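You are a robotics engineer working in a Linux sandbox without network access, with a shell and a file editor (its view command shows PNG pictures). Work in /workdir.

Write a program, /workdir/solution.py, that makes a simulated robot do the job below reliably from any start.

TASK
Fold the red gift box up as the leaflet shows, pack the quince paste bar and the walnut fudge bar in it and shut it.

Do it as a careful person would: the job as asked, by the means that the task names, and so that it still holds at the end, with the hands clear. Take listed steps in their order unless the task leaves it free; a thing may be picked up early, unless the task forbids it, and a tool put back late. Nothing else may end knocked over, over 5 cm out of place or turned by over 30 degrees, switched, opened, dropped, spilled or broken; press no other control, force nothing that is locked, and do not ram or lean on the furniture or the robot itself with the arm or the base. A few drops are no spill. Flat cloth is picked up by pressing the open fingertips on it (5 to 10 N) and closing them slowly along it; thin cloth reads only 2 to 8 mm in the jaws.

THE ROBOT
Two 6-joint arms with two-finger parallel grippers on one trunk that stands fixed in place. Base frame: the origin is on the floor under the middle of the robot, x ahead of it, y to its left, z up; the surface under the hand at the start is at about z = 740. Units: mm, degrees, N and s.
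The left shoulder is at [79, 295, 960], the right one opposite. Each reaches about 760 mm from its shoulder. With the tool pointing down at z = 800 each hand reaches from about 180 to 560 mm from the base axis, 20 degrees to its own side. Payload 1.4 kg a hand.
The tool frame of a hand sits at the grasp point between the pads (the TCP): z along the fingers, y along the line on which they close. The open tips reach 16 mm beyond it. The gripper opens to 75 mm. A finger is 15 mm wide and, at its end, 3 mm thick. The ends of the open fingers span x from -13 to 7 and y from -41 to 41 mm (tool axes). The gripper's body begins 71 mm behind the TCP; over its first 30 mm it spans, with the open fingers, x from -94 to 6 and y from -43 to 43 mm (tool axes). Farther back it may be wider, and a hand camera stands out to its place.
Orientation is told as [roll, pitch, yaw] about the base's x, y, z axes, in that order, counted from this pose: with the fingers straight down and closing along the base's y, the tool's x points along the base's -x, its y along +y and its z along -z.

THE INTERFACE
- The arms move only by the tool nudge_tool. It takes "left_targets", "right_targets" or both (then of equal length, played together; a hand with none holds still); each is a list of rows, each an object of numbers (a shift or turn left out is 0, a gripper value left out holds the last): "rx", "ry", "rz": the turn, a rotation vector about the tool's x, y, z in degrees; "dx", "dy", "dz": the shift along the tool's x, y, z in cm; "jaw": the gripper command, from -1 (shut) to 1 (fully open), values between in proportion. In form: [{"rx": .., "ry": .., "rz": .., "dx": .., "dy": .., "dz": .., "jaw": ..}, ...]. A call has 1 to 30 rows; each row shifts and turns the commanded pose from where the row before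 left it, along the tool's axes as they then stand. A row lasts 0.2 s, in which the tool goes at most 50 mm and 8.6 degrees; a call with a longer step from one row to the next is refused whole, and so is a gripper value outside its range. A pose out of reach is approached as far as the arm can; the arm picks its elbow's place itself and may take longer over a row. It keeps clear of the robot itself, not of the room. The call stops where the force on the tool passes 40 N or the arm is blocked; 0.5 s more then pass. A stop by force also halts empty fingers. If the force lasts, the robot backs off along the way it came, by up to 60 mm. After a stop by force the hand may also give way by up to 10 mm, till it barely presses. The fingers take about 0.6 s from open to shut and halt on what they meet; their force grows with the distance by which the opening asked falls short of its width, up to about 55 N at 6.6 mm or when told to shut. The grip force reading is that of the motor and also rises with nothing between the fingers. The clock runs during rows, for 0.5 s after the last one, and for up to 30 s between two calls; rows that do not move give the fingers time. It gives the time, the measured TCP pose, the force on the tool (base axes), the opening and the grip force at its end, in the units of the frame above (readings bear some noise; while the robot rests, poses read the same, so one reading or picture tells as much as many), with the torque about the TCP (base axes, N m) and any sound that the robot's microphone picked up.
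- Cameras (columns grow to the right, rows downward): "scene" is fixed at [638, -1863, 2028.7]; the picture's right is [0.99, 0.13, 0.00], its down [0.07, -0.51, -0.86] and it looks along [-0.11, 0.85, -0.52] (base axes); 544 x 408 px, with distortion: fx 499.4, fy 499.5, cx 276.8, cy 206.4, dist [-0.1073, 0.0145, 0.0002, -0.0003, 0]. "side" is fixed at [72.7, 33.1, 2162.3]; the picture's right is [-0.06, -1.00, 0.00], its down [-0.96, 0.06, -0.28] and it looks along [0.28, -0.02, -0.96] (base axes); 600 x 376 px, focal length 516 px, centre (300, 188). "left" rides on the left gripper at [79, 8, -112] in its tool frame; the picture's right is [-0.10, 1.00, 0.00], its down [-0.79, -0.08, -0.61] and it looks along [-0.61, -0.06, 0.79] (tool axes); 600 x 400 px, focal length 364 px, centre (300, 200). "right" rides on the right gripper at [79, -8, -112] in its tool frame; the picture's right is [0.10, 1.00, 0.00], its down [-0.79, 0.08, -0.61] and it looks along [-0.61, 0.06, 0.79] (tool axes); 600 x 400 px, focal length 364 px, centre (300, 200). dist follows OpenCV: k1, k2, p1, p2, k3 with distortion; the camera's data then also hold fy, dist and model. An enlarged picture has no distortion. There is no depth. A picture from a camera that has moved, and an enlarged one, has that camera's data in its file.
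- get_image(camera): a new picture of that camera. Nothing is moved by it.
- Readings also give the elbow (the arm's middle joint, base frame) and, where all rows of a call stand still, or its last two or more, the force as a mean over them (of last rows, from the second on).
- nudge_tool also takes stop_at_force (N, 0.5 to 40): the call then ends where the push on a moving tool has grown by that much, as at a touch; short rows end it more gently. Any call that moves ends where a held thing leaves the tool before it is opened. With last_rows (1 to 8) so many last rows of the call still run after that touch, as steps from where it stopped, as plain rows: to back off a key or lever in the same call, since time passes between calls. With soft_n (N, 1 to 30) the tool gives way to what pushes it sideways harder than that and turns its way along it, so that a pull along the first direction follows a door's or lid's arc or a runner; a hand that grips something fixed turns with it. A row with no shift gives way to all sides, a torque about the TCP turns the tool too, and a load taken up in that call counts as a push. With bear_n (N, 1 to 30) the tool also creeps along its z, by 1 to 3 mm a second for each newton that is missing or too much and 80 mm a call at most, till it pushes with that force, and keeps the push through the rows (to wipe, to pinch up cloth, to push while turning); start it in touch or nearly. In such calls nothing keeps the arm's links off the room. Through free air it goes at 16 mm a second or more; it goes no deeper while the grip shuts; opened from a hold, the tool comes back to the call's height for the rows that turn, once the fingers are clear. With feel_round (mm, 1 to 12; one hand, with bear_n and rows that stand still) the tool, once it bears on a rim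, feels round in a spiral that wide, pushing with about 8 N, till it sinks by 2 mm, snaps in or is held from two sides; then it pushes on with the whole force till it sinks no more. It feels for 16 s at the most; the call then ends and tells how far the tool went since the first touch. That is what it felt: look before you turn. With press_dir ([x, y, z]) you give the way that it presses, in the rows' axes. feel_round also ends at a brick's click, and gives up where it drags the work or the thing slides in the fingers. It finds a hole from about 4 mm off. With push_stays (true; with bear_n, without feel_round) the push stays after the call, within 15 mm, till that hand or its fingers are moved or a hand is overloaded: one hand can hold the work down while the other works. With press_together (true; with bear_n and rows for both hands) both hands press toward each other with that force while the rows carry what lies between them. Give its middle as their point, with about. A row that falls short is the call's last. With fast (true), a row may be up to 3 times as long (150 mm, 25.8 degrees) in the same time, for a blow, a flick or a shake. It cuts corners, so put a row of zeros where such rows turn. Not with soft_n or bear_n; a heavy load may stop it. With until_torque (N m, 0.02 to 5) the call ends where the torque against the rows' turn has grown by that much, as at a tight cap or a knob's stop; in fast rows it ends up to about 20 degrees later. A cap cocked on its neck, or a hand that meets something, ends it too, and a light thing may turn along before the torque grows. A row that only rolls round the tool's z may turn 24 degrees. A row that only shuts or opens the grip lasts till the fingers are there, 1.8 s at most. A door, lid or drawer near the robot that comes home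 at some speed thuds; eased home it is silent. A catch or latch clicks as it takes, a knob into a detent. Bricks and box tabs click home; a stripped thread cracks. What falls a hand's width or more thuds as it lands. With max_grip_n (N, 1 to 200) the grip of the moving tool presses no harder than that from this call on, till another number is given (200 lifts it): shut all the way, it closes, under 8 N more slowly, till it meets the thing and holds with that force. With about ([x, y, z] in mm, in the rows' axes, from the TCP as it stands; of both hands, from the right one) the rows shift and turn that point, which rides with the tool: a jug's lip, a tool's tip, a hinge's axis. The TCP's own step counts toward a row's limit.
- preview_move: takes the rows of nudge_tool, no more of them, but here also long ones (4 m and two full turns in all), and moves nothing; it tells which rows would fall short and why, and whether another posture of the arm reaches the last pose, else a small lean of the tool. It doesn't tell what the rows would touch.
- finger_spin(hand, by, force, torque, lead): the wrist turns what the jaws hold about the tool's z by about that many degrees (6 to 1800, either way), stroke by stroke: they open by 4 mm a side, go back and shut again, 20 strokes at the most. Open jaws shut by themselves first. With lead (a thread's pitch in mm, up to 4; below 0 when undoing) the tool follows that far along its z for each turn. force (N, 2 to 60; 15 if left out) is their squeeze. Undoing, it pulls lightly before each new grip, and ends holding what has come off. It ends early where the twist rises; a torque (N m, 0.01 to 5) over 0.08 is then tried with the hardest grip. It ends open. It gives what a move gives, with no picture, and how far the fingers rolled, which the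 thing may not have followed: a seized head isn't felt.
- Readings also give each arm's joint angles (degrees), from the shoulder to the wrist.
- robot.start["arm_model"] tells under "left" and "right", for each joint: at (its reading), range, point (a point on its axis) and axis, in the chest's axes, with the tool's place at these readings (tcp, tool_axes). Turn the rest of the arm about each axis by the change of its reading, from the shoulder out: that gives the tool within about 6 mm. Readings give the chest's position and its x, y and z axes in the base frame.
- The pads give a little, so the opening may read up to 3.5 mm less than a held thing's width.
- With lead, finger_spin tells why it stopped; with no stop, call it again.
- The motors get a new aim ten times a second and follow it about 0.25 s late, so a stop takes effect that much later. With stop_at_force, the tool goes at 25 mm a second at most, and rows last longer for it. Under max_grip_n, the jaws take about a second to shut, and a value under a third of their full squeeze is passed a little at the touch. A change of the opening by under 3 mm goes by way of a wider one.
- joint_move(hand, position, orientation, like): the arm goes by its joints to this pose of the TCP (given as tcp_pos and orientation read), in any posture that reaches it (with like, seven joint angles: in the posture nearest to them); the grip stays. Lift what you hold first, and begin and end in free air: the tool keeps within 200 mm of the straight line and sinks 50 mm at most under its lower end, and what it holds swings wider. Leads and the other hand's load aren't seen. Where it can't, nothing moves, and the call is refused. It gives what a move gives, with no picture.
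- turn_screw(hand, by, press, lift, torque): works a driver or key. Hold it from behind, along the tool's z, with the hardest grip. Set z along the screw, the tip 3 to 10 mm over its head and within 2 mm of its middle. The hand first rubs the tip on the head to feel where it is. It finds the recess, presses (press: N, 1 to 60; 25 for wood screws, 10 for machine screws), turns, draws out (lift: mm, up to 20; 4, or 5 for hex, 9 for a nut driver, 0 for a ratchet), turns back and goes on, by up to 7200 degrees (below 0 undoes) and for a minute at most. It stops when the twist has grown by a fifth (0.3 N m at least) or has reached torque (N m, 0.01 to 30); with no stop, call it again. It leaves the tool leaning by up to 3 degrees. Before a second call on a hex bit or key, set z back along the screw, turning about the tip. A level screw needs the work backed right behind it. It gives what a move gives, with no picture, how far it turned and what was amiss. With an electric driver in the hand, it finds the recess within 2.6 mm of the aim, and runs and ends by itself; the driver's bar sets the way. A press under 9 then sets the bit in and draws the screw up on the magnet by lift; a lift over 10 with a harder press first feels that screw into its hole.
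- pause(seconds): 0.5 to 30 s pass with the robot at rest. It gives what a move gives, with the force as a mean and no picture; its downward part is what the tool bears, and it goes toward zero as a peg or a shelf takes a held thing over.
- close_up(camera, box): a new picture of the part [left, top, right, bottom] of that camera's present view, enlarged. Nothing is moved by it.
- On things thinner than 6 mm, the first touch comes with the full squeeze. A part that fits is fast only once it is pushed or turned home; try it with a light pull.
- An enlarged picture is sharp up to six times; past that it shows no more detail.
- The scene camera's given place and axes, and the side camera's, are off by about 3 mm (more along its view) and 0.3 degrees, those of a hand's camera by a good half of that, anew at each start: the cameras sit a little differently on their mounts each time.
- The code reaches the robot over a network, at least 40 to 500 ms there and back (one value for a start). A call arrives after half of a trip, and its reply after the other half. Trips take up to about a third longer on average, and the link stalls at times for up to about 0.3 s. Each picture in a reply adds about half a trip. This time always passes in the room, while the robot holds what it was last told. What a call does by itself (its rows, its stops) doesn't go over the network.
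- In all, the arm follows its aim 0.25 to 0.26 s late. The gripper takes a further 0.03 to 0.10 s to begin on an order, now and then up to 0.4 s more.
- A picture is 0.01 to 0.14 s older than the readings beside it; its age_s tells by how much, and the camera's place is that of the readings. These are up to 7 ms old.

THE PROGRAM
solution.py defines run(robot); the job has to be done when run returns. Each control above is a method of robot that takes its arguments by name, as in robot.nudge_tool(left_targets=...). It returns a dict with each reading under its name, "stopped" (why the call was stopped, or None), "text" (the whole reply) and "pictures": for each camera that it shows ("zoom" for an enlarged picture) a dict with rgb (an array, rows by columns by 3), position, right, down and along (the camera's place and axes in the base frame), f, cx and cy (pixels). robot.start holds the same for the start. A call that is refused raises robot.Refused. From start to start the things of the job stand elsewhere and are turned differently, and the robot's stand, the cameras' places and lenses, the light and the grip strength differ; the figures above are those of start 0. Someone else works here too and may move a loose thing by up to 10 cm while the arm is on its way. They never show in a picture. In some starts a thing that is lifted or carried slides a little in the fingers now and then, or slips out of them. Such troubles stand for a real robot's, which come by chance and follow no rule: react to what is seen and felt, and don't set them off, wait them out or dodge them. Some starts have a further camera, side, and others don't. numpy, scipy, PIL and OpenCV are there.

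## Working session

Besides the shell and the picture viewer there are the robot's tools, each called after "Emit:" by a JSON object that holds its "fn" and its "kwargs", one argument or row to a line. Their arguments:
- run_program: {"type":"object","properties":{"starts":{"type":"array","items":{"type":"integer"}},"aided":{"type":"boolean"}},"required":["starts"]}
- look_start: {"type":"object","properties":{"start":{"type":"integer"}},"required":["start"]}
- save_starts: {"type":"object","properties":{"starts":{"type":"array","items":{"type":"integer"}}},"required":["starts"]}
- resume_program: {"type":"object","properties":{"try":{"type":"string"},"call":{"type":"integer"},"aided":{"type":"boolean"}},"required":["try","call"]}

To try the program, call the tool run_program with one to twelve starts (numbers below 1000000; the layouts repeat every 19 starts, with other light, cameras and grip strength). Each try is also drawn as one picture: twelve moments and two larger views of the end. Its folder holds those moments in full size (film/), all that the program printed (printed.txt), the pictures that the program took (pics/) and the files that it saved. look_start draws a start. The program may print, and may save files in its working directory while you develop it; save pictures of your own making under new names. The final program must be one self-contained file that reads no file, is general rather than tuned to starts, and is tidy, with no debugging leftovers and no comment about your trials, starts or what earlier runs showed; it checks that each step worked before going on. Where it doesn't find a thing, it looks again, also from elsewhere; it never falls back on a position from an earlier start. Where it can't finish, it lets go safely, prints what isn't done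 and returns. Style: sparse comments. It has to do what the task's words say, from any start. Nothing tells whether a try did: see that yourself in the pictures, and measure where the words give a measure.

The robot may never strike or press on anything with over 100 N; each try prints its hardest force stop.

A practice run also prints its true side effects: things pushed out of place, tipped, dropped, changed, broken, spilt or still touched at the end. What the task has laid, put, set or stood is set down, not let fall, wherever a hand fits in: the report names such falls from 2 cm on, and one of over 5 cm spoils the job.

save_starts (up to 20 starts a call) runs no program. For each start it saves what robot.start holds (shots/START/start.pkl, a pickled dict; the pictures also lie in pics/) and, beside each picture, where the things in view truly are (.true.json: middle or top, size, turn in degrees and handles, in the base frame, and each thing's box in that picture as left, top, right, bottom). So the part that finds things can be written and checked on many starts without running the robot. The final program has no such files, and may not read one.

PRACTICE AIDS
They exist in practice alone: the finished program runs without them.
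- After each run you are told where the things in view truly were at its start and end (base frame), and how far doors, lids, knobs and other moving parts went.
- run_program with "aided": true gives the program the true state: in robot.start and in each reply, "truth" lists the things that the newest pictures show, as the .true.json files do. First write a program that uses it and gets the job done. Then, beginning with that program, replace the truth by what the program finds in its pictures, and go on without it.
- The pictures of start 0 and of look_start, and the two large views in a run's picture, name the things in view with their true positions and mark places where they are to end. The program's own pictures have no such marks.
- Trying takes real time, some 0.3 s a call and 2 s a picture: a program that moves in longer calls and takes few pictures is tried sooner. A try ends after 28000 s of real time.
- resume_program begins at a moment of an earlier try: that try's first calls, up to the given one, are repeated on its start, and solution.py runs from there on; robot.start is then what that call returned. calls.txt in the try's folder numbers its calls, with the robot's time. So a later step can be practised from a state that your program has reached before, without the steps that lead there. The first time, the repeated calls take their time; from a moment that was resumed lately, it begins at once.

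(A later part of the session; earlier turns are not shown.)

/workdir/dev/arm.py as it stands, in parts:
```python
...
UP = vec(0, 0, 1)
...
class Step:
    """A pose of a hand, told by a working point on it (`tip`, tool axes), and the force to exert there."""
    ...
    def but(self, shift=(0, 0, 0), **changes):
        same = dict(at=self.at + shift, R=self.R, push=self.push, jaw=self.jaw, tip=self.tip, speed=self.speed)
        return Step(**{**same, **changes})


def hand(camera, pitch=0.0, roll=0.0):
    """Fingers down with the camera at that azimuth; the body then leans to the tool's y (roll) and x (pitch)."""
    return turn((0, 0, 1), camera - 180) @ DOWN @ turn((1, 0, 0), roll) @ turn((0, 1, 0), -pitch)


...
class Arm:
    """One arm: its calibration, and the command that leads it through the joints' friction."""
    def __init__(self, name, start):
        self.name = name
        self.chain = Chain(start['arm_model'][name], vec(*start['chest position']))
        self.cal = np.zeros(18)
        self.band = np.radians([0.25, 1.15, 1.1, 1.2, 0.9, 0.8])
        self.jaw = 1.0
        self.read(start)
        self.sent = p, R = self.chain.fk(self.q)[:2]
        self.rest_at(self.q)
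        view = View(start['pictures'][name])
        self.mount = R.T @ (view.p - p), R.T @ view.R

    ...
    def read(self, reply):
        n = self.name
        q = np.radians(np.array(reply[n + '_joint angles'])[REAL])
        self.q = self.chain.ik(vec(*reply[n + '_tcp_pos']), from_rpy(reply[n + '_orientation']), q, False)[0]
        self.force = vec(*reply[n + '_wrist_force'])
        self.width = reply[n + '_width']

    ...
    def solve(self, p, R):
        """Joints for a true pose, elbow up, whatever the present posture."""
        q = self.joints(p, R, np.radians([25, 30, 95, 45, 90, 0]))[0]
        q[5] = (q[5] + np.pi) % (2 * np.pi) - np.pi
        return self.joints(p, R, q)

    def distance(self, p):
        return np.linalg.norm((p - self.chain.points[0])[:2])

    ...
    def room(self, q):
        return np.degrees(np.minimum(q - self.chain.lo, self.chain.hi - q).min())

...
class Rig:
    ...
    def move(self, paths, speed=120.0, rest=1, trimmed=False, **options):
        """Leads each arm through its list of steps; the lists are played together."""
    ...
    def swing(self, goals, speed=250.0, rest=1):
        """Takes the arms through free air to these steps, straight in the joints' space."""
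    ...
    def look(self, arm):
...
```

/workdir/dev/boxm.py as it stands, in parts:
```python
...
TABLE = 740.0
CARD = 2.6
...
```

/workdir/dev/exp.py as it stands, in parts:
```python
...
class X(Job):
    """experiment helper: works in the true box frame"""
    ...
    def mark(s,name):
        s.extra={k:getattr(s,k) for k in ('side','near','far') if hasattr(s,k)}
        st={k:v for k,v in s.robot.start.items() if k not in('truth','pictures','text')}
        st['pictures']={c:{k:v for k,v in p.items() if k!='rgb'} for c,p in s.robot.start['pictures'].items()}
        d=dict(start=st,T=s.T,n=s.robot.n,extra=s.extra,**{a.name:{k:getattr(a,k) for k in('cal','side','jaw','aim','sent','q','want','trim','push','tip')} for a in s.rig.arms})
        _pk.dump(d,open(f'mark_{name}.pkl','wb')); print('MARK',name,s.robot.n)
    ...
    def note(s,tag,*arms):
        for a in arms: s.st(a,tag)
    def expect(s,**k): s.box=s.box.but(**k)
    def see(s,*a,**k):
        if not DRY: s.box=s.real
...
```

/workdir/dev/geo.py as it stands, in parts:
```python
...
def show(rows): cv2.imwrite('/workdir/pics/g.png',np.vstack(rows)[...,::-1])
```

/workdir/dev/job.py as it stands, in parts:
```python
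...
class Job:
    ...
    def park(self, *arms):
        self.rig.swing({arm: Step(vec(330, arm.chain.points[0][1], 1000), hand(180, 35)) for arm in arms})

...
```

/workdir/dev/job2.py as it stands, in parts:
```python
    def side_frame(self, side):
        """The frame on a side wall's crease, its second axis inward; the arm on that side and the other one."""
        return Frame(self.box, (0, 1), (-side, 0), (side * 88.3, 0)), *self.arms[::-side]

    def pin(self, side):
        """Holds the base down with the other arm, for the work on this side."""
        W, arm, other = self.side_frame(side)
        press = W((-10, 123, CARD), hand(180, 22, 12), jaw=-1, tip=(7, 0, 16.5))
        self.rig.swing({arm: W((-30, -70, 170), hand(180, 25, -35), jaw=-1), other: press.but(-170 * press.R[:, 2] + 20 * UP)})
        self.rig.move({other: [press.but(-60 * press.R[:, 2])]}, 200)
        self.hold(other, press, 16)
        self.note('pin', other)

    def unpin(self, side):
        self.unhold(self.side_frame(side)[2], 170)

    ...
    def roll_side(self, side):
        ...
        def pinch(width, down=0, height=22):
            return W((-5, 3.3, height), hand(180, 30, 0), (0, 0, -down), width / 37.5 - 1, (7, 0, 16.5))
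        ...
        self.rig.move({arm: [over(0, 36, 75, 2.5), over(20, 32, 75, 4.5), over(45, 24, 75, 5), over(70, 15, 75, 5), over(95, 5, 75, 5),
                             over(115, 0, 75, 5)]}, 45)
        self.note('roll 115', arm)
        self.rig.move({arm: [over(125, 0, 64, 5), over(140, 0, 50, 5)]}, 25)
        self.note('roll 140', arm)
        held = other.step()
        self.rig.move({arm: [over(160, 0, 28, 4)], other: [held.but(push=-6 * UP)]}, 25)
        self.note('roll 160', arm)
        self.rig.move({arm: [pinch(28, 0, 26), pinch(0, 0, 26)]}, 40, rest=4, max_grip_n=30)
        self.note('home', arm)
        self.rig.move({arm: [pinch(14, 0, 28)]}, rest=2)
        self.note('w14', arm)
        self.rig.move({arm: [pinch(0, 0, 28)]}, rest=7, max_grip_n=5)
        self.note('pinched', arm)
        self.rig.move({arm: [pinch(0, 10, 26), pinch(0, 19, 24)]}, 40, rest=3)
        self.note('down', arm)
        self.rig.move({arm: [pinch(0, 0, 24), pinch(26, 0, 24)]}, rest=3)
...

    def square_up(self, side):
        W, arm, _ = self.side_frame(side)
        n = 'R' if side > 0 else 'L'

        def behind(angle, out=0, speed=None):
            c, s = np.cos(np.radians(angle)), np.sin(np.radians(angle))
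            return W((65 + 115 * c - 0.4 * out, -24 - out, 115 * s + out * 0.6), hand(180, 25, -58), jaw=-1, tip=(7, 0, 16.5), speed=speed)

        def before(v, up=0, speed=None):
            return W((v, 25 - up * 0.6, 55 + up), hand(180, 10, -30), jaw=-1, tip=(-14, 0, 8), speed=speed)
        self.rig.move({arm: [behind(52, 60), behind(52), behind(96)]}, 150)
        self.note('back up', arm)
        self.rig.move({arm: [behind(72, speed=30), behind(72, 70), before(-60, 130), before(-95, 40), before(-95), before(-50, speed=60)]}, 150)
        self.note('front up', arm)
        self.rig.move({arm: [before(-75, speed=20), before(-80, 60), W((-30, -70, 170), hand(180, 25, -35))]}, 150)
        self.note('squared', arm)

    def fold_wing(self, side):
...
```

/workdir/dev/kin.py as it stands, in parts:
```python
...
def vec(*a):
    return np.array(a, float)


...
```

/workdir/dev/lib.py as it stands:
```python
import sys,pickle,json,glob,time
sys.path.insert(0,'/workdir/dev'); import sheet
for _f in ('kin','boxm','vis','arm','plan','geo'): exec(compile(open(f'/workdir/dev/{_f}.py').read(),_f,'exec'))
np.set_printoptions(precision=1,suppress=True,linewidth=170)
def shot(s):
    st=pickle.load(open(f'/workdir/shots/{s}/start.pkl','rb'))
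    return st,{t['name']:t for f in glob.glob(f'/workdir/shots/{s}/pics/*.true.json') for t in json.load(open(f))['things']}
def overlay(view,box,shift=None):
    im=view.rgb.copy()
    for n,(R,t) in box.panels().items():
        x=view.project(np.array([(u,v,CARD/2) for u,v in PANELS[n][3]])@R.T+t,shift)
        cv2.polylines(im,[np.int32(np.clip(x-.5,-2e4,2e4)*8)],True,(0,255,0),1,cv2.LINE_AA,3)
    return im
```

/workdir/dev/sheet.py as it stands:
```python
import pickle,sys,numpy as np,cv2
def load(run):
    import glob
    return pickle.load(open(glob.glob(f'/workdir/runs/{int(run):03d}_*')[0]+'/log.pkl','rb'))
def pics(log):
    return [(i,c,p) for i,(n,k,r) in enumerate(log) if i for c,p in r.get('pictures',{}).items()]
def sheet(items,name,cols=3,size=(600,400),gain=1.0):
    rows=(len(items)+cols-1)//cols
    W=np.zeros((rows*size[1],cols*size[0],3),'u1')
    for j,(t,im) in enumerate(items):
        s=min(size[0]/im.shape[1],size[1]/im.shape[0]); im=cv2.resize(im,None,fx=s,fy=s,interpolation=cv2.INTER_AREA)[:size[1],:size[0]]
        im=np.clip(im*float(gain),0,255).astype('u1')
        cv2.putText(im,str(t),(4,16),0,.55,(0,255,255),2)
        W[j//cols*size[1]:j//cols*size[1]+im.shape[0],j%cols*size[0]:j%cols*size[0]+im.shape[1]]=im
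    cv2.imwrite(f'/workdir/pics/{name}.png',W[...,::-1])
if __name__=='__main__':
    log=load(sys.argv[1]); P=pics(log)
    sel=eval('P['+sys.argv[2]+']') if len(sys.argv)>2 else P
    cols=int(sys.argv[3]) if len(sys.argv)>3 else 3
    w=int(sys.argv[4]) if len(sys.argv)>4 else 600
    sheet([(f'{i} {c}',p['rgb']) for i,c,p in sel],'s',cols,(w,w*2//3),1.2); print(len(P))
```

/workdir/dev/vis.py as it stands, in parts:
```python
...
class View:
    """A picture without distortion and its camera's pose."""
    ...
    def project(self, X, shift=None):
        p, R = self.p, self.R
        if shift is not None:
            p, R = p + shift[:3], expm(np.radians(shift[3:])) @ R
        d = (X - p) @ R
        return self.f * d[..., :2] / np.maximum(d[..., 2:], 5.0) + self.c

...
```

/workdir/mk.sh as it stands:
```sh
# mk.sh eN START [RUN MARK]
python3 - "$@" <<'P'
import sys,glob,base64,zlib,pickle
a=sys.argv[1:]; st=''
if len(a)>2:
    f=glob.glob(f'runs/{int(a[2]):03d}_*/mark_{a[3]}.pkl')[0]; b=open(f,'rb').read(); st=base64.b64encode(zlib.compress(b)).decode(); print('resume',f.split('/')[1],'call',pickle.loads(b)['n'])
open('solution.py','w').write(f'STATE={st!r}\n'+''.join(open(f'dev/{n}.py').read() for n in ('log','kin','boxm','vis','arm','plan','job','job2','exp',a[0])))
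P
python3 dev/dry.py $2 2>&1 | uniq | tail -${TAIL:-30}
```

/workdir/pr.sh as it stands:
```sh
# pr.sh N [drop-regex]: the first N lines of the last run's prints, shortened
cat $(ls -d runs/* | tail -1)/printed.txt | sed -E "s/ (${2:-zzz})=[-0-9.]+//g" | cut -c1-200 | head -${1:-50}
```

```bash
cd /workdir; python3 - <<'E'
import re
s=open('dev/job2.py').read()
s=s.replace('''    def pin(self, side):
        """Holds the base down with the other arm, for the work on this side."""
        W, arm, other = self.side_frame(side)
        press = W((-10, 123, CARD), hand(180, 22, 12), jaw=-1, tip=(7, 0, 16.5))
''','''    def pin(self, side, middle=False):
        """Holds the base down with the other arm, for the work on this side."""
        W, arm, other = self.side_frame(side)
        at, R = ((-14, 92, CARD), hand(180, 25, 4)) if middle else ((-10, 123, CARD), hand(180, 22, 12))
        press = W(at, R, jaw=-1, tip=(7, 0, 16.5))
''')
a=s.index("        self.rig.move({arm: [pinch(28, 0, 26), pinch(0, 0, 26)]}")
b=s.index("    def square_up")
s=s[:a]+'''        self.rig.move({arm: [pinch(28, 0, 26), pinch(0, 0, 26)]}, 40, rest=4)
        self.note('home', arm)
        self.rig.move({arm: [pinch(40, 0, 26), W((-30, 3.3, 110), hand(180, 30, 0), tip=(7, 0, 16.5))], other: [held, held]})
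        self.expect(**{'outer' + n: 90, 'top' + n: 90, 'inner' + n: 90, 'fear' + n: 90, 'bear' + n: 90, 'front': 88, 'back': 88})
        self.note('rolled', arm)
        self.seat_side(side)

    def seat_side(self, side):
        W, arm, _ = self.side_frame(side)
        top = W((-15, 5, 68), hand(180, 10, -62), jaw=-1, tip=(5, -7, 4))
        self.rig.move({arm: [top.but(35 * UP)]}, 200)
        self.note('above', arm)
        for f in (0, 6, 12, 18):
            self.rig.move({arm: [top.but(-2 * UP, push=-f * UP)]}, 40, rest=2)
            self.note('seat %d' % f, arm)
        self.rig.move({arm: [top.but(5 * UP), top.but(W.R @ vec(0, -30, 50))]})
        self.note('seated', arm)

'''+s[b:]
open('dev/job2.py','w').write(s)
E
cat > dev/e25.py <<'E'
def go(robot):
    x=X(robot)
    W,arm,other=x.side_frame(1)
    x.rig.swing({arm:W((-40,-40,130),hand(180,10,-62),jaw=-1)})
    x.seat_side(1); x.unpin(1); x.pin(-1,True); x.look((-90,40,90),w=110); x.see()
    x.fold_wing(-1); x.unpin(-1); x.park(*x.arms); x.mark('wings'); x.look(w=200)
E
HIT=1 sh mk.sh e25 17 63 wingR
cat > dev/t30.py <<'E'
from lib import *
for s in range(19):
    st,T=shot(s); A={1:Arm('right',st),-1:Arm('left',st)}
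    out=[]
    for n,side in (('quince paste bar',-1),('walnut fudge bar',1)):
        t=T[n]; a=A[side]; c=vec(*t['centre']); best=[]
        for roll in (0,10,-10,20,-20,30,-30):
            for flip in (0,180):
                stp=Step(c,hand(t['yaw']+flip,25,roll)); q,m=a.solve(stp.p,stp.R)
                if m<1 and a.room(q)>8 and q[2]>0.5: best.append((roll,round((t['yaw']+flip)%360)))
            if best: break
        out.append(f"{c[:2].round()} yaw {t['yaw']:.0f} d {a.distance(c):.0f} {best}")
    b=T['red gift box']; print(s,np.round(b['centre'][:2]),round(b['yaw']),*out,sep=' | ')
print(T['quince paste bar'])
E
cd dev; python3 t30.py
```

```text
resume 063_start17 call 170
call 172 touch r/wingR/fing@1
call 173 touch r/outerR/fing@3 r/topR/fing@3 r/innerR/fing@3 r/fearR/fing@4
call 177 touch r/fearR/fing@2 r/outerR/fing@2 r/topR/fing@2
call 178 touch l/base/fing@0 l/front/fing@0 l/fearL/body@0 l/bearL/fing@0 l/outerL/fing@0 l/topL/fing@0 l/innerL/fing@0 l/topL/body@1
call 193 touch l/lid/fing@1 l/tuck/fing@1 l/wingL/fing@1
call 195 touch l/lid/fing@0 l/wingL/fing@0
call 197 touch r/base/fing@0 r/front/fing@0 r/innerR/body@0
sim time 57.20000000000014
0 | [435. 115.] | 162 | [457. 444.] yaw -89 d 422 [(0, 271)] | [ 436. -278.] yaw -136 d 377 [(0, 224)]
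1 | [463. 174.] | -92 | [502. 528.] yaw -118 d 497 [(0, 242)] | [ 557. -298.] yaw 82 d 497 [(0, 82), (0, 262)]
2 | [497.  45.] | -157 | [515. 239.] yaw -14 d 459 [(0, 166)] | [ 487. -376.] yaw 42 d 434 [(0, 222)]
3 | [ 427. -131.] | -100 | [458. 297.] yaw 46 d 398 [(0, 226)] | [ 523. -435.] yaw -40 d 482 [(0, 140)]
4 | [434. -36.] | -34 | [452. 294.] yaw -84 d 392 [(0, 276), (0, 96)] | [ 475. -403.] yaw -110 d 428 [(0, 250), (0, 70)]
5 | [426.  27.] | -126 | [376. 271.] yaw 133 d 317 [(0, 133)] | [ 431. -426.] yaw 148 d 392 [(0, 148)]
6 | [447. 165.] | -122 | [642. 391.] yaw -72 d 589 [(20, 288)] | [ 502. -162.] yaw 150 d 463 [(0, 150)]
7 | [501.  67.] | 128 | [561. 396.] yaw -19 d 510 [(0, 161)] | [ 568. -261.] yaw 50 d 509 [(0, 230)]
8 | [459.  -5.] | 138 | [347. 443.] yaw 88 d 321 [(0, 268)] | [ 284. -345.] yaw 162 d 229 [(0, 162)]
9 | [361. 122.] | -64 | [380. 521.] yaw 173 d 389 [(0, 173)] | [ 328. -154.] yaw -80 d 305 [(0, 280)]
10 | [448.  83.] | -67 | [451. 516.] yaw -7 d 447 [(0, 173)] | [ 390. -251.] yaw -54 d 334 [(0, 126)]
11 | [420.  75.] | -59 | [486. 343.] yaw -61 d 428 [(0, 119)] | [ 338. -223.] yaw 87 d 288 [(0, 267)]
12 | [442. 135.] | -96 | [611. 311.] yaw 65 d 551 [(0, 245)] | [ 532. -299.] yaw 38 d 472 [(0, 218)]
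13 | [404. 202.] | -60 | [453. 518.] yaw 40 d 450 [(0, 220)] | [ 361. -182.] yaw 0 d 323 [(0, 180)]
14 | [474. 206.] | -67 | [515. 434.] yaw -116 d 474 [(0, 244)] | [ 407. -271.] yaw 98 d 348 [(0, 98), (0, 278)]
15 | [425. 115.] | -116 | [482. 429.] yaw 139 d 441 [(0, 139)] | [ 601. -161.] yaw 143 d 559 [(0, 143)]
16 | [363. -12.] | -96 | [473. 336.] yaw -87 d 414 [(0, 273), (0, 93)] | [ 471. -267.] yaw 3 d 412 [(0, 183)]
17 | [458. -45.] | -49 | [435. 341.] yaw -130 d 377 [(0, 230)] | [ 392. -300.] yaw -36 d 332 [(0, 144)]
18 | [345.  61.] | -65 | [288. 321.] yaw -3 d 229 [(0, 177)] | [ 330. -336.] yaw 119 d 273 [(0, 119)]
{'name': 'quince paste bar', 'centre': [288.0, 321.0, 749.0], 'size': [90.0, 52.0, 19.0], 'yaw': -3.0, 'tilt': 0, 'foot_top_z': [740.0, 759.0], 'box': [367, 0, 435, 44]}
```

```bash
cd /workdir; sed -i 's/top = W((-15, 5, 68), hand(180, 10, -62), jaw=-1, tip=(5, -7, 4))/top = W((-22, 5, 68), hand(180, 30, -62), jaw=-1, tip=(5, -7, 4))/' dev/job2.py; sed -i 's/hand(180,10,-62)/hand(180,30,-62)/' dev/e25.py; HIT=1 sh mk.sh e25 17 63 wingR
```

```text
resume 063_start17 call 170
call 177 touch r/outerR/fing@1 r/topR/fing@2 r/innerR/fing@2
call 178 touch l/base/fing@0 l/front/fing@0 l/fearL/body@0 l/bearL/fing@0 l/outerL/fing@0 l/topL/fing@0 l/innerL/fing@0 l/topL/body@1
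call 193 touch l/lid/fing@1 l/tuck/fing@1 l/wingL/fing@1
call 195 touch l/lid/fing@0 l/wingL/fing@0
call 197 touch r/base/fing@0 r/front/fing@0 r/innerR/body@0
sim time 57.40000000000014
```

Emit:
{"fn": "resume_program", "kwargs": {
  "try": "063",
  "call": 170,
  "aided": true
}}

```text
refused: try: one of 052_start17, 053_start17, 054_start17, 055_start17, 056_start17, 057_start17, 058_start17, 059_start17, 060_start17, 061_start17, 062_start17, 063_start17
```

Emit:
{"fn": "resume_program", "kwargs": {
  "try": "063_start17",
  "call": 170,
  "aided": true
}}

```text
start 17: the program ran to its end; ended at 495 s after 29 calls; force stops 0; side effects: none; picture: runs/064_start17/film.png
truly, at the start (base frame, mm): red gift box middle [458.0, -45.0, 741.0], turned -49.0 degrees; quince paste bar middle [435.0, 341.0, 749.0], turned -130.0 degrees; red gift box inside top [461.0, -43.0, 743.0], turned -49.0 degrees; walnut fudge bar middle [392.0, -300.0, 749.0], turned -36.0 degrees; red gift box left inner wall middle [333.0, 101.0, 741.0], turned to 0.0 degrees (shut 90.0, open 0.0); red gift box left wall top middle [356.0, 74.0, 741.0], turned to 0.0 degrees (shut 90.0, open 0.0); red gift box left front ear middle [322.0, -18.0, 741.0], turned to -0.0 degrees (shut 90.0, open 0.0); red gift box left outer wall middle [379.0, 47.0, 741.0], turned to -0.0 degrees (shut 90.0, open 0.0); red gift box left back ear middle [452.0, 93.0, 741.0], turned to 0.0 degrees (shut 90.0, open 0.0); red gift box front wall middle [392.0, -101.0, 741.0], turned to 0.0 degrees (shut 90.0, open 0.0); red gift box left lid wing middle [522.0, 143.0, 741.0], turned to 0.0 degrees (shut 90.0, open 0.0); red gift box back wall middle [524.0, 11.0, 741.0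], turned to -0.0 degrees (shut 90.0, open 0.0); red gift box right front ear middle [464.0, -183.0, 741.0], turned to -0.0 degrees (shut 90.0, open 0.0); red gift box lid middle [588.0, 66.0, 741.0], turned to -0.0 degrees (shut 90.0, open 0.0); red gift box right outer wall middle [536.0, -137.0, 741.0], turned to -0.0 degrees (shut 90.0, open 0.0)
truly, at the end (base frame, mm): red gift box middle [428.0, -2.0, 741.0], turned -88.0 degrees; quince paste bar middle [435.0, 341.0, 749.0], turned -130.0 degrees; red gift box inside top [432.0, -2.0, 743.0], turned -88.0 degrees; walnut fudge bar middle [391.0, -300.0, 749.0], turned -35.0 degrees; red gift box left lid wing middle [472.0, 100.0, 859.0], turned to 11.6 degrees (shut 90.0, open 0.0); red gift box right lid wing middle [458.0, -78.0, 858.0], turned to 88.7 degrees (shut 90.0, open 0.0); red gift box right wall top middle [431.0, -87.0, 807.0], turned to 79.9 degrees (shut 90.0, open 0.0); red gift box left wall top middle [426.0, 83.0, 807.0], turned to 78.5 degrees (shut 90.0, open 0.0); red gift box right front ear middle [397.0, -88.0, 775.0], turned to 89.5 degrees (shut 90.0, open 0.0); red gift box left front ear middle [393.0, 83.0, 775.0], turned to 89.5 degrees (shut 90.0, open 0.0); red gift box right outer wall middle [431.0, -90.0, 774.0], turned to 89.7 degrees (shut 90.0, open 0.0); red gift box right inner wall middle [430.0, -83.0, 776.0], turned to 99.4 degrees (shut 90.0, open 0.0); red gift box left outer wall middle [426.0, 87.0, 774.0], turned to 89.7 degrees (shut 90.0, open 0.0); red gift box left inner wall middle [426.0, 80.0, 776.0], turned to 100.8 degrees (shut 90.0, open 0.0); red gift box tuck flap middle [479.0, 0.0, 940.0], turned to -1.4 degrees (shut 90.0, open 0.0); red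 gift box right back ear middle [460.0, -86.0, 772.0], turned to 89.5 degrees (shut 90.0, open 0.0)
truly, parts that move: red gift box left inner wall turns from 90 (shut) to 0 (open) degrees: 0 at the start, 0 to 100.8 on the way, 100.8 at the end; red gift box left wall top turns from 90 (shut) to 0 (open) degrees: 0 at the start, 0 to 79.1 on the way, 78.5 at the end; red gift box left front ear turns from 90 (shut) to 0 (open) degrees: -0 at the start, -0 to 89.5 on the way, 89.5 at the end; red gift box left outer wall turns from 90 (shut) to 0 (open) degrees: -0 at the start, -0 to 89.7 on the way, 89.7 at the end; red gift box left back ear turns from 90 (shut) to 0 (open) degrees: 0 at the start, 0 to 0 on the way, 0 at the end; red gift box front wall turns from 90 (shut) to 0 (open) degrees: 0 at the start, 0 to 84.7 on the way, 84.7 at the end; red gift box left lid wing turns from 90 (shut) to 0 (open) degrees: 0 at the start, 0 to 15.6 on the way, 11.6 at the end; red gift box back wall turns from 90 (shut) to 0 (open) degrees: -0 at the start, -0 to 91.2 on the way, 91.2 at the end
ng -8 l 185 tip (-121 86 135) err (2 1 -5) rot (0 0 0) F (0 -4 2) w40.4 g0 | innerL=100 topL=79 fearL=89 outerL=90 front=85 wingL=1.4 back=83 fearR=89 outerR=90 topR=80 innerR=99 bearR=90 box 429,-4,741 -91 0
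wing 8 l 186 tip (-122 72 131) err (3 3 -1) rot (1 0 0) F (-1 -9 0) w74.6 g0 | innerL=100 topL=79 fearL=89 outerL=90 front=85 wingL=6 back=83 fearR=89 outerR=90 topR=80 innerR=99 bearR=90 box 429,-4,741 -91 0
wing 30 l 187 tip (-114 57 119) err (0 2 11) rot (1 0 0) F (-3 9 -1) w74.9 g0 | innerL=100 topL=79 fearL=89 outerL=90 front=85 wingL=16 back=83 fearR=89 outerR=90 topR=80 innerR=99 bearR=89 box 429,-4,741 -91 0
wing 55 l 188 tip (-103 48 120) err (1 -3 10) rot (0 0 0) F (-4 9 -1) w74.9 g0 | innerL=100 topL=79 fearL=90 outerL=90 front=85 wingL=15 back=88 fearR=90 outerR=90 topR=80 innerR=99 bearR=90 box 429,-4,741 -91 0
wing 80 l 189 tip (-88 45 123) err (2 -7 8) rot (-1 0 -1) F (-2 8 -1) w74.8 g0 | innerL=101 topL=79 fearL=90 outerL=90 front=85 wingL=13 back=91 fearR=90 outerR=90 topR=80 innerR=99 bearR=90 box 429,-4,741 -91 0
wing 100 l 190 tip (-77 49 124) err (7 -12 7) rot (-1 0 -2) F (-5 4 0) w74.8 g0 | innerL=101 topL=79 fearL=90 outerL=90 front=85 wingL=13 back=91 fearR=90 outerR=90 topR=80 innerR=99 bearR=90 box 429,-4,741 -91 0
wing 120 l 191 tip (-59 53 135) err (3 -11 -5) rot (-1 0 -2) F (-3 -6 0) w66.2 g0 | innerL=101 fearL=90 outerL=90 front=85 wingL=8 back=91 fearR=90 lid=4 outerR=90 topR=80 innerR=99 bearR=90 box 429,-4,741 -91 0
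wing 140 l 192 tip (-47 59 125) err (3 -8 5) rot (-1 0 -1) F (-2 4 -2) w44.1 g0 | innerL=101 fearL=90 outerL=90 front=85 wingL=7 back=91 fearR=90 lid=4 outerR=90 topR=80 innerR=99 bearR=90 box 429,-4,741 -91 0
wing 155 l 193 tip (-41 63 122) err (3 -3 8) rot (0 0 -1) F (0 6 -1) w22.1 g0 | innerL=101 fearL=90 outerL=90 front=85 wingL=4 back=91 fearR=90 lid=2.5 outerR=90 topR=80 innerR=99 bearR=90 box 429,-4,741 -91 0
held l 194 tip (-41 63 122) err (3 -2 8) rot (0 -1 -1) F (-1 6 -2) w22.1 g0 | innerL=101 fearL=90 outerL=90 front=85 wingL=4 back=91 fearR=90 lid=2.7 outerR=90 topR=80 innerR=99 bearR=90 box 429,-4,741 -91 0
wing off l 196 tip (-141 -23 128) err (-1 -1 3) rot (0 1 0) F (0 4 -1) w0.0 g38 | innerL=101 topL=78 fearL=90 outerL=90 front=85 wingL=12 back=91 fearR=90 outerR=90 topR=80 innerR=99 bearR=90 box 429,-1,741 -88 0
MARK wings 198
   look innerL=101 topL=78 fearL=90 outerL=90 wingL=12 fearR=90 outerR=90 tuck=-1.4 topR=80 innerR=99 wingR=89 bearR=90 box 428,-2,741 -88 0
real time 88.2 calls 199
```

```bash
cd /workdir; sh pr.sh 16 'innerL|topL|fearL|outerL|fearR|bearR'; python3 dev/sheet.py 64 : 2 800
```

```text
above r 172 tip (79 -17 101) err (4 -5 2) rot (0 0 0) F (1 -2 1) w0.0 g36 | front=85 back=83 lid=-8 outerR=90 topR=73 innerR=106 wingR=89 box 429,-4,741 -91 0
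seat 0 r 173 tip (80 -19 67) err (3 -3 -1) rot (-1 0 0) F (1 -2 3) w0.0 g36 | front=85 back=83 lid=-8 outerR=90 topR=73 innerR=106 wingR=89 box 429,-4,741 -91 0
seat 6 r 174 tip (82 -18 62) err (2 -4 4) rot (0 0 1) F (1 -2 6) w0.0 g36 | front=85 back=83 lid=-8 outerR=90 topR=79 innerR=100 wingR=89 box 429,-4,741 -91 0
seat 12 r 175 tip (81 -18 61) err (2 -4 5) rot (-1 0 1) F (2 -1 9) w0.0 g37 | front=85 back=83 lid=-8 outerR=90 topR=80 innerR=99 wingR=89 box 429,-4,741 -91 0 heard: click, click
seat 18 r 176 tip (82 -19 59) err (2 -3 7) rot (-2 0 1) F (0 -2 13) w0.0 g36 | front=85 back=83 lid=-8 outerR=90 topR=80 innerR=99 wingR=89 box 429,-4,741 -91 0
seated r 177 tip (112 -26 114) err (1 4 4) rot (1 0 0) F (0 0 -2) w0.0 g36 | front=85 back=83 lid=-8 outerR=90 topR=80 innerR=99 wingR=89 box 429,-4,741 -91 0
pin r 181 tip (1 -18 -4) err (3 4 4) rot (0 0 -1) F (1 -3 22) w0.0 g36 | front=85 back=83 lid=-8 outerR=90 topR=80 innerR=99 wingR=89 box 429,-4,741 -91 0
   look front=85 back=83 lid=-8 outerR=90 topR=80 innerR=99 box 429,-4,741 -91 0
behind l 184 tip (-121 98 120) err (-1 2 10) rot (1 0 0) F (-1 5 -1) w0.1 g39 | front=85 wingL=1.2 back=83 outerR=90 topR=80 innerR=99 box 429,-4,741 -91 0
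wing -8 l 185 tip (-121 86 135) err (2 1 -5) rot (0 0 0) F (0 -4 2) w40.4 g0 | front=85 wingL=1.4 back=83 outerR=90 topR=80 innerR=99 box 429,-4,741 -91 0
wing 8 l 186 tip (-122 72 131) err (3 3 -1) rot (1 0 0) F (-1 -9 0) w74.6 g0 | front=85 wingL=6 back=83 outerR=90 topR=80 innerR=99 box 429,-4,741 -91 0
wing 30 l 187 tip (-114 57 119) err (0 2 11) rot (1 0 0) F (-3 9 -1) w74.9 g0 | front=85 wingL=16 back=83 outerR=90 topR=80 innerR=99 box 429,-4,741 -91 0
wing 55 l 188 tip (-103 48 120) err (1 -3 10) rot (0 0 0) F (-4 9 -1) w74.9 g0 | front=85 wingL=15 back=88 outerR=90 topR=80 innerR=99 box 429,-4,741 -91 0
wing 80 l 189 tip (-88 45 123) err (2 -7 8) rot (-1 0 -1) F (-2 8 -1) w74.8 g0 | front=85 wingL=13 back=91 outerR=90 topR=80 innerR=99 box 429,-4,741 -91 0
wing 100 l 190 tip (-77 49 124) err (7 -12 7) rot (-1 0 -2) F (-5 4 0) w74.8 g0 | front=85 wingL=13 back=91 outerR=90 topR=80 innerR=99 box 429,-4,741 -91 0
wing 120 l 191 tip (-59 53 135) err (3 -11 -5) rot (-1 0 -2) F (-3 -6 0) w66.2 g0 | front=85 wingL=8 back=91 lid=4 outerR=90 topR=80 innerR=99 box 429,-4,741 -91 0
2
```

View /workdir/runs/064_start17/film.png

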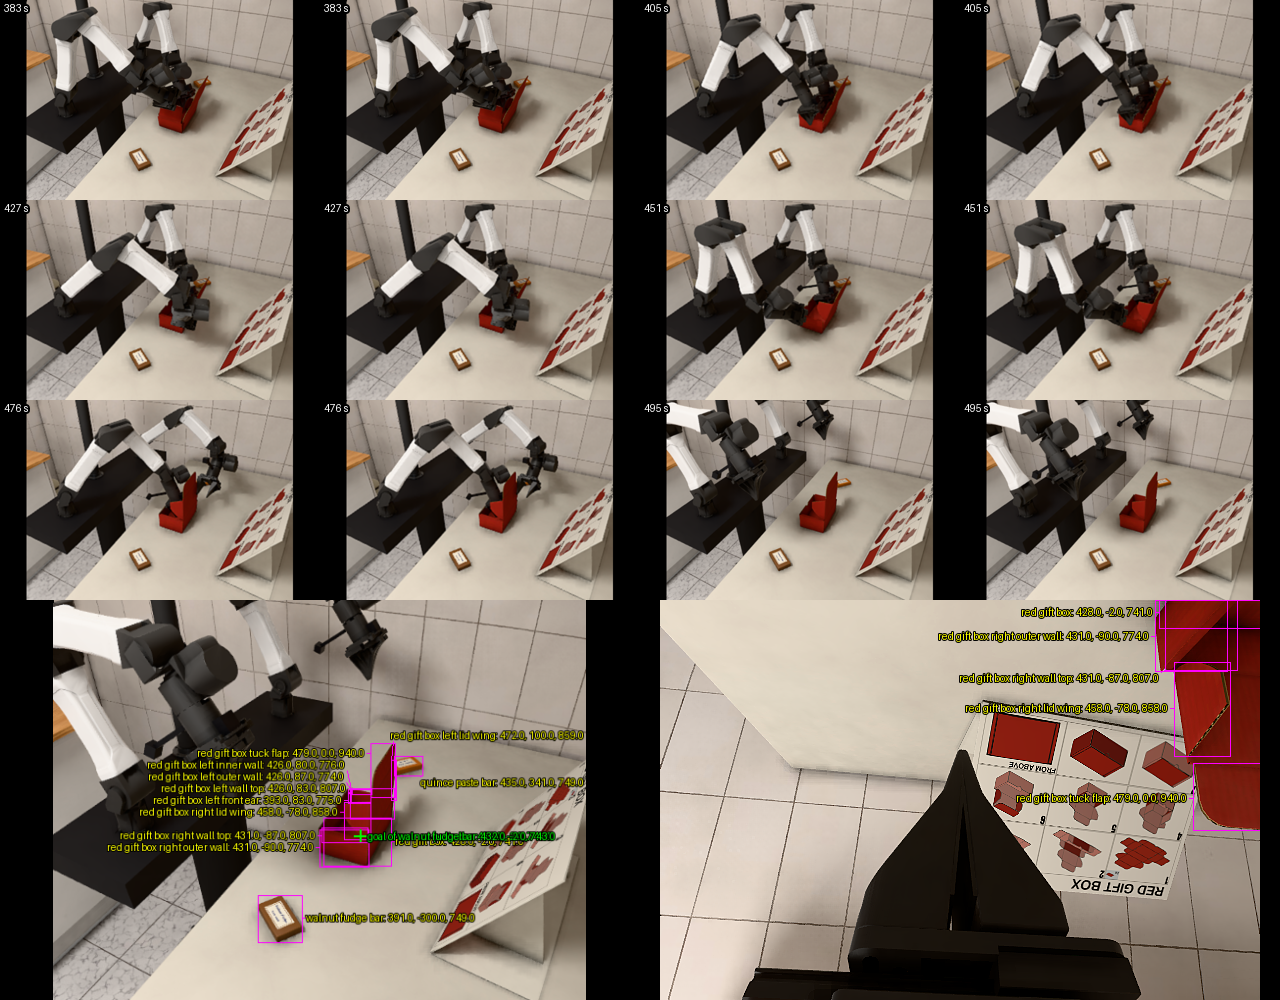

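View /workdir/pics/s.png

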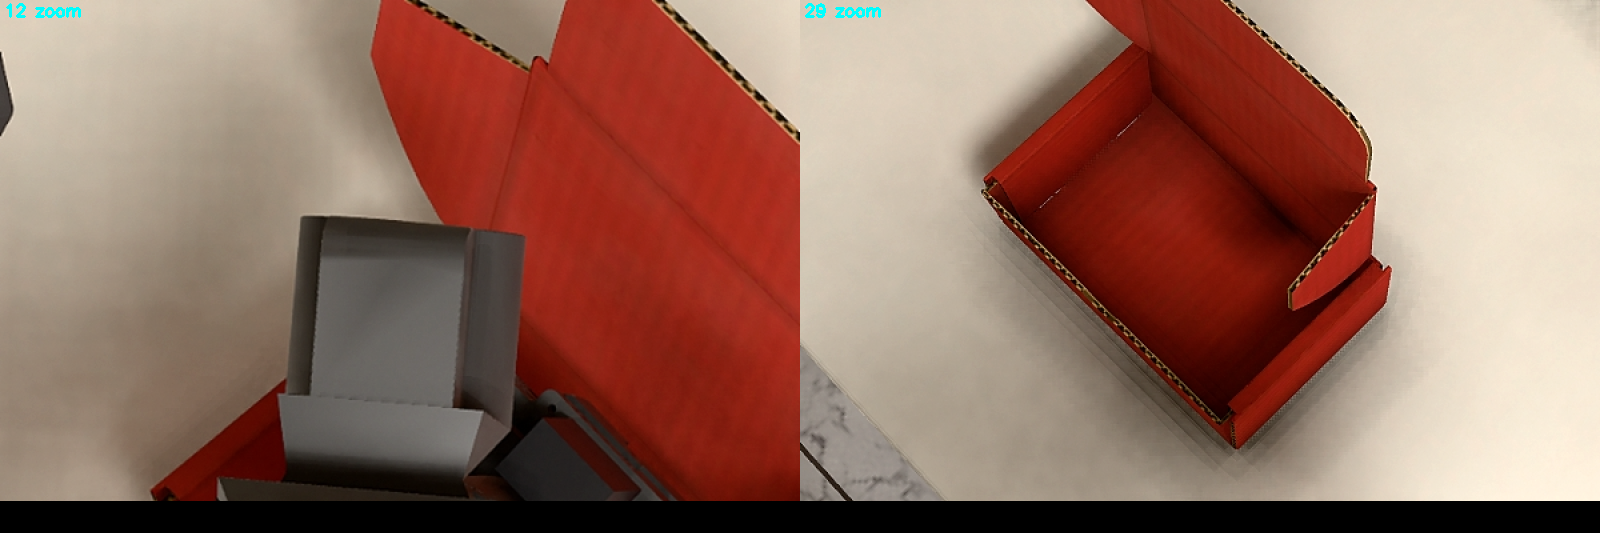

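```bash
cd /workdir; ls runs/064_start17 runs/064_start17/film; python3 - <<'E'
import sys; sys.path.insert(0,'dev')
from lib import *
log=sheet.load(64)
for i in (13,14,16,17,18,19,26,29):
    print(i,log[i][0],[(t['name'][13:],t['now'],t['centre']) for t in log[i][2].get('truth',[]) if 'now' in t and any(k in t['name'] for k in('wing','lid','back wall','tuck'))])
E
```

```text
runs/064_start17:
calls.txt
film
film.png
log.pkl
mark_wings.pkl
pics
printed.txt
solution.py

runs/064_start17/film:
00_383s.png
01_383s.png
02_405s.png
03_405s.png
04_427s.png
05_427s.png
06_451s.png
07_451s.png
08_476s.png
09_476s.png
10_495s.png
11_495s.png
13 nudge_tool [('back wall', 82.7, [487.0, -5.0, 774.0]), ('left lid wing', 1.2, [506.0, 96.0, 857.0])]
14 nudge_tool [('left lid wing', 1.2, [506.0, 96.0, 857.0]), ('back wall', 82.7, [487.0, -5.0, 774.0])]
16 nudge_tool [('left lid wing', 6.2, [500.0, 96.0, 858.0]), ('back wall', 82.7, [487.0, -5.0, 774.0])]
17 nudge_tool [('left lid wing', 15.6, [493.0, 95.0, 859.0]), ('back wall', 83.0, [487.0, -5.0, 774.0])]
18 nudge_tool [('left lid wing', 15.4, [481.0, 95.0, 859.0]), ('back wall', 88.4, [484.0, -5.0, 774.0])]
19 nudge_tool [('left lid wing', 12.8, [474.0, 96.0, 858.0]), ('back wall', 91.2, [482.0, -5.0, 774.0])]
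26 nudge_tool [('back wall', 91.2, [482.0, 0.0, 774.0]), ('left lid wing', 11.6, [473.0, 100.0, 859.0])]
29 close_up [('left lid wing', 11.6, [472.0, 100.0, 859.0]), ('right lid wing', 88.7, [458.0, -78.0, 858.0]), ('tuck flap', -1.4, [479.0, 0.0, 940.0])]
```

```bash
cd /workdir
cat > dev/t31.py <<'E'
from lib import *
ims=[]
for s in range(19):
    st,T=shot(s); v=View(st['pictures']['scene'])
    y,x=np.meshgrid(np.arange(900,-900,-4.),np.arange(1000,0,-4.))
    g=np.dstack([x,y,np.full_like(x,TABLE)]); p=v.project(g).astype('f4')
    im=cv2.remap(v.rgb,p[...,0],p[...,1],1)
    for yy in (480,-480): cv2.circle(im,(int((900-yy)/4),int((1000-410)/4)),12,(0,0,255),1)
    cv2.putText(im,str(s),(4,16),0,.6,(0,255,0),2); ims.append(im)
ims.append(ims[0]*0)
show([np.hstack(ims[i:i+4]) for i in range(0,20,4)])
E
cd dev; python3 t31.py
```

```text
(no output)
```

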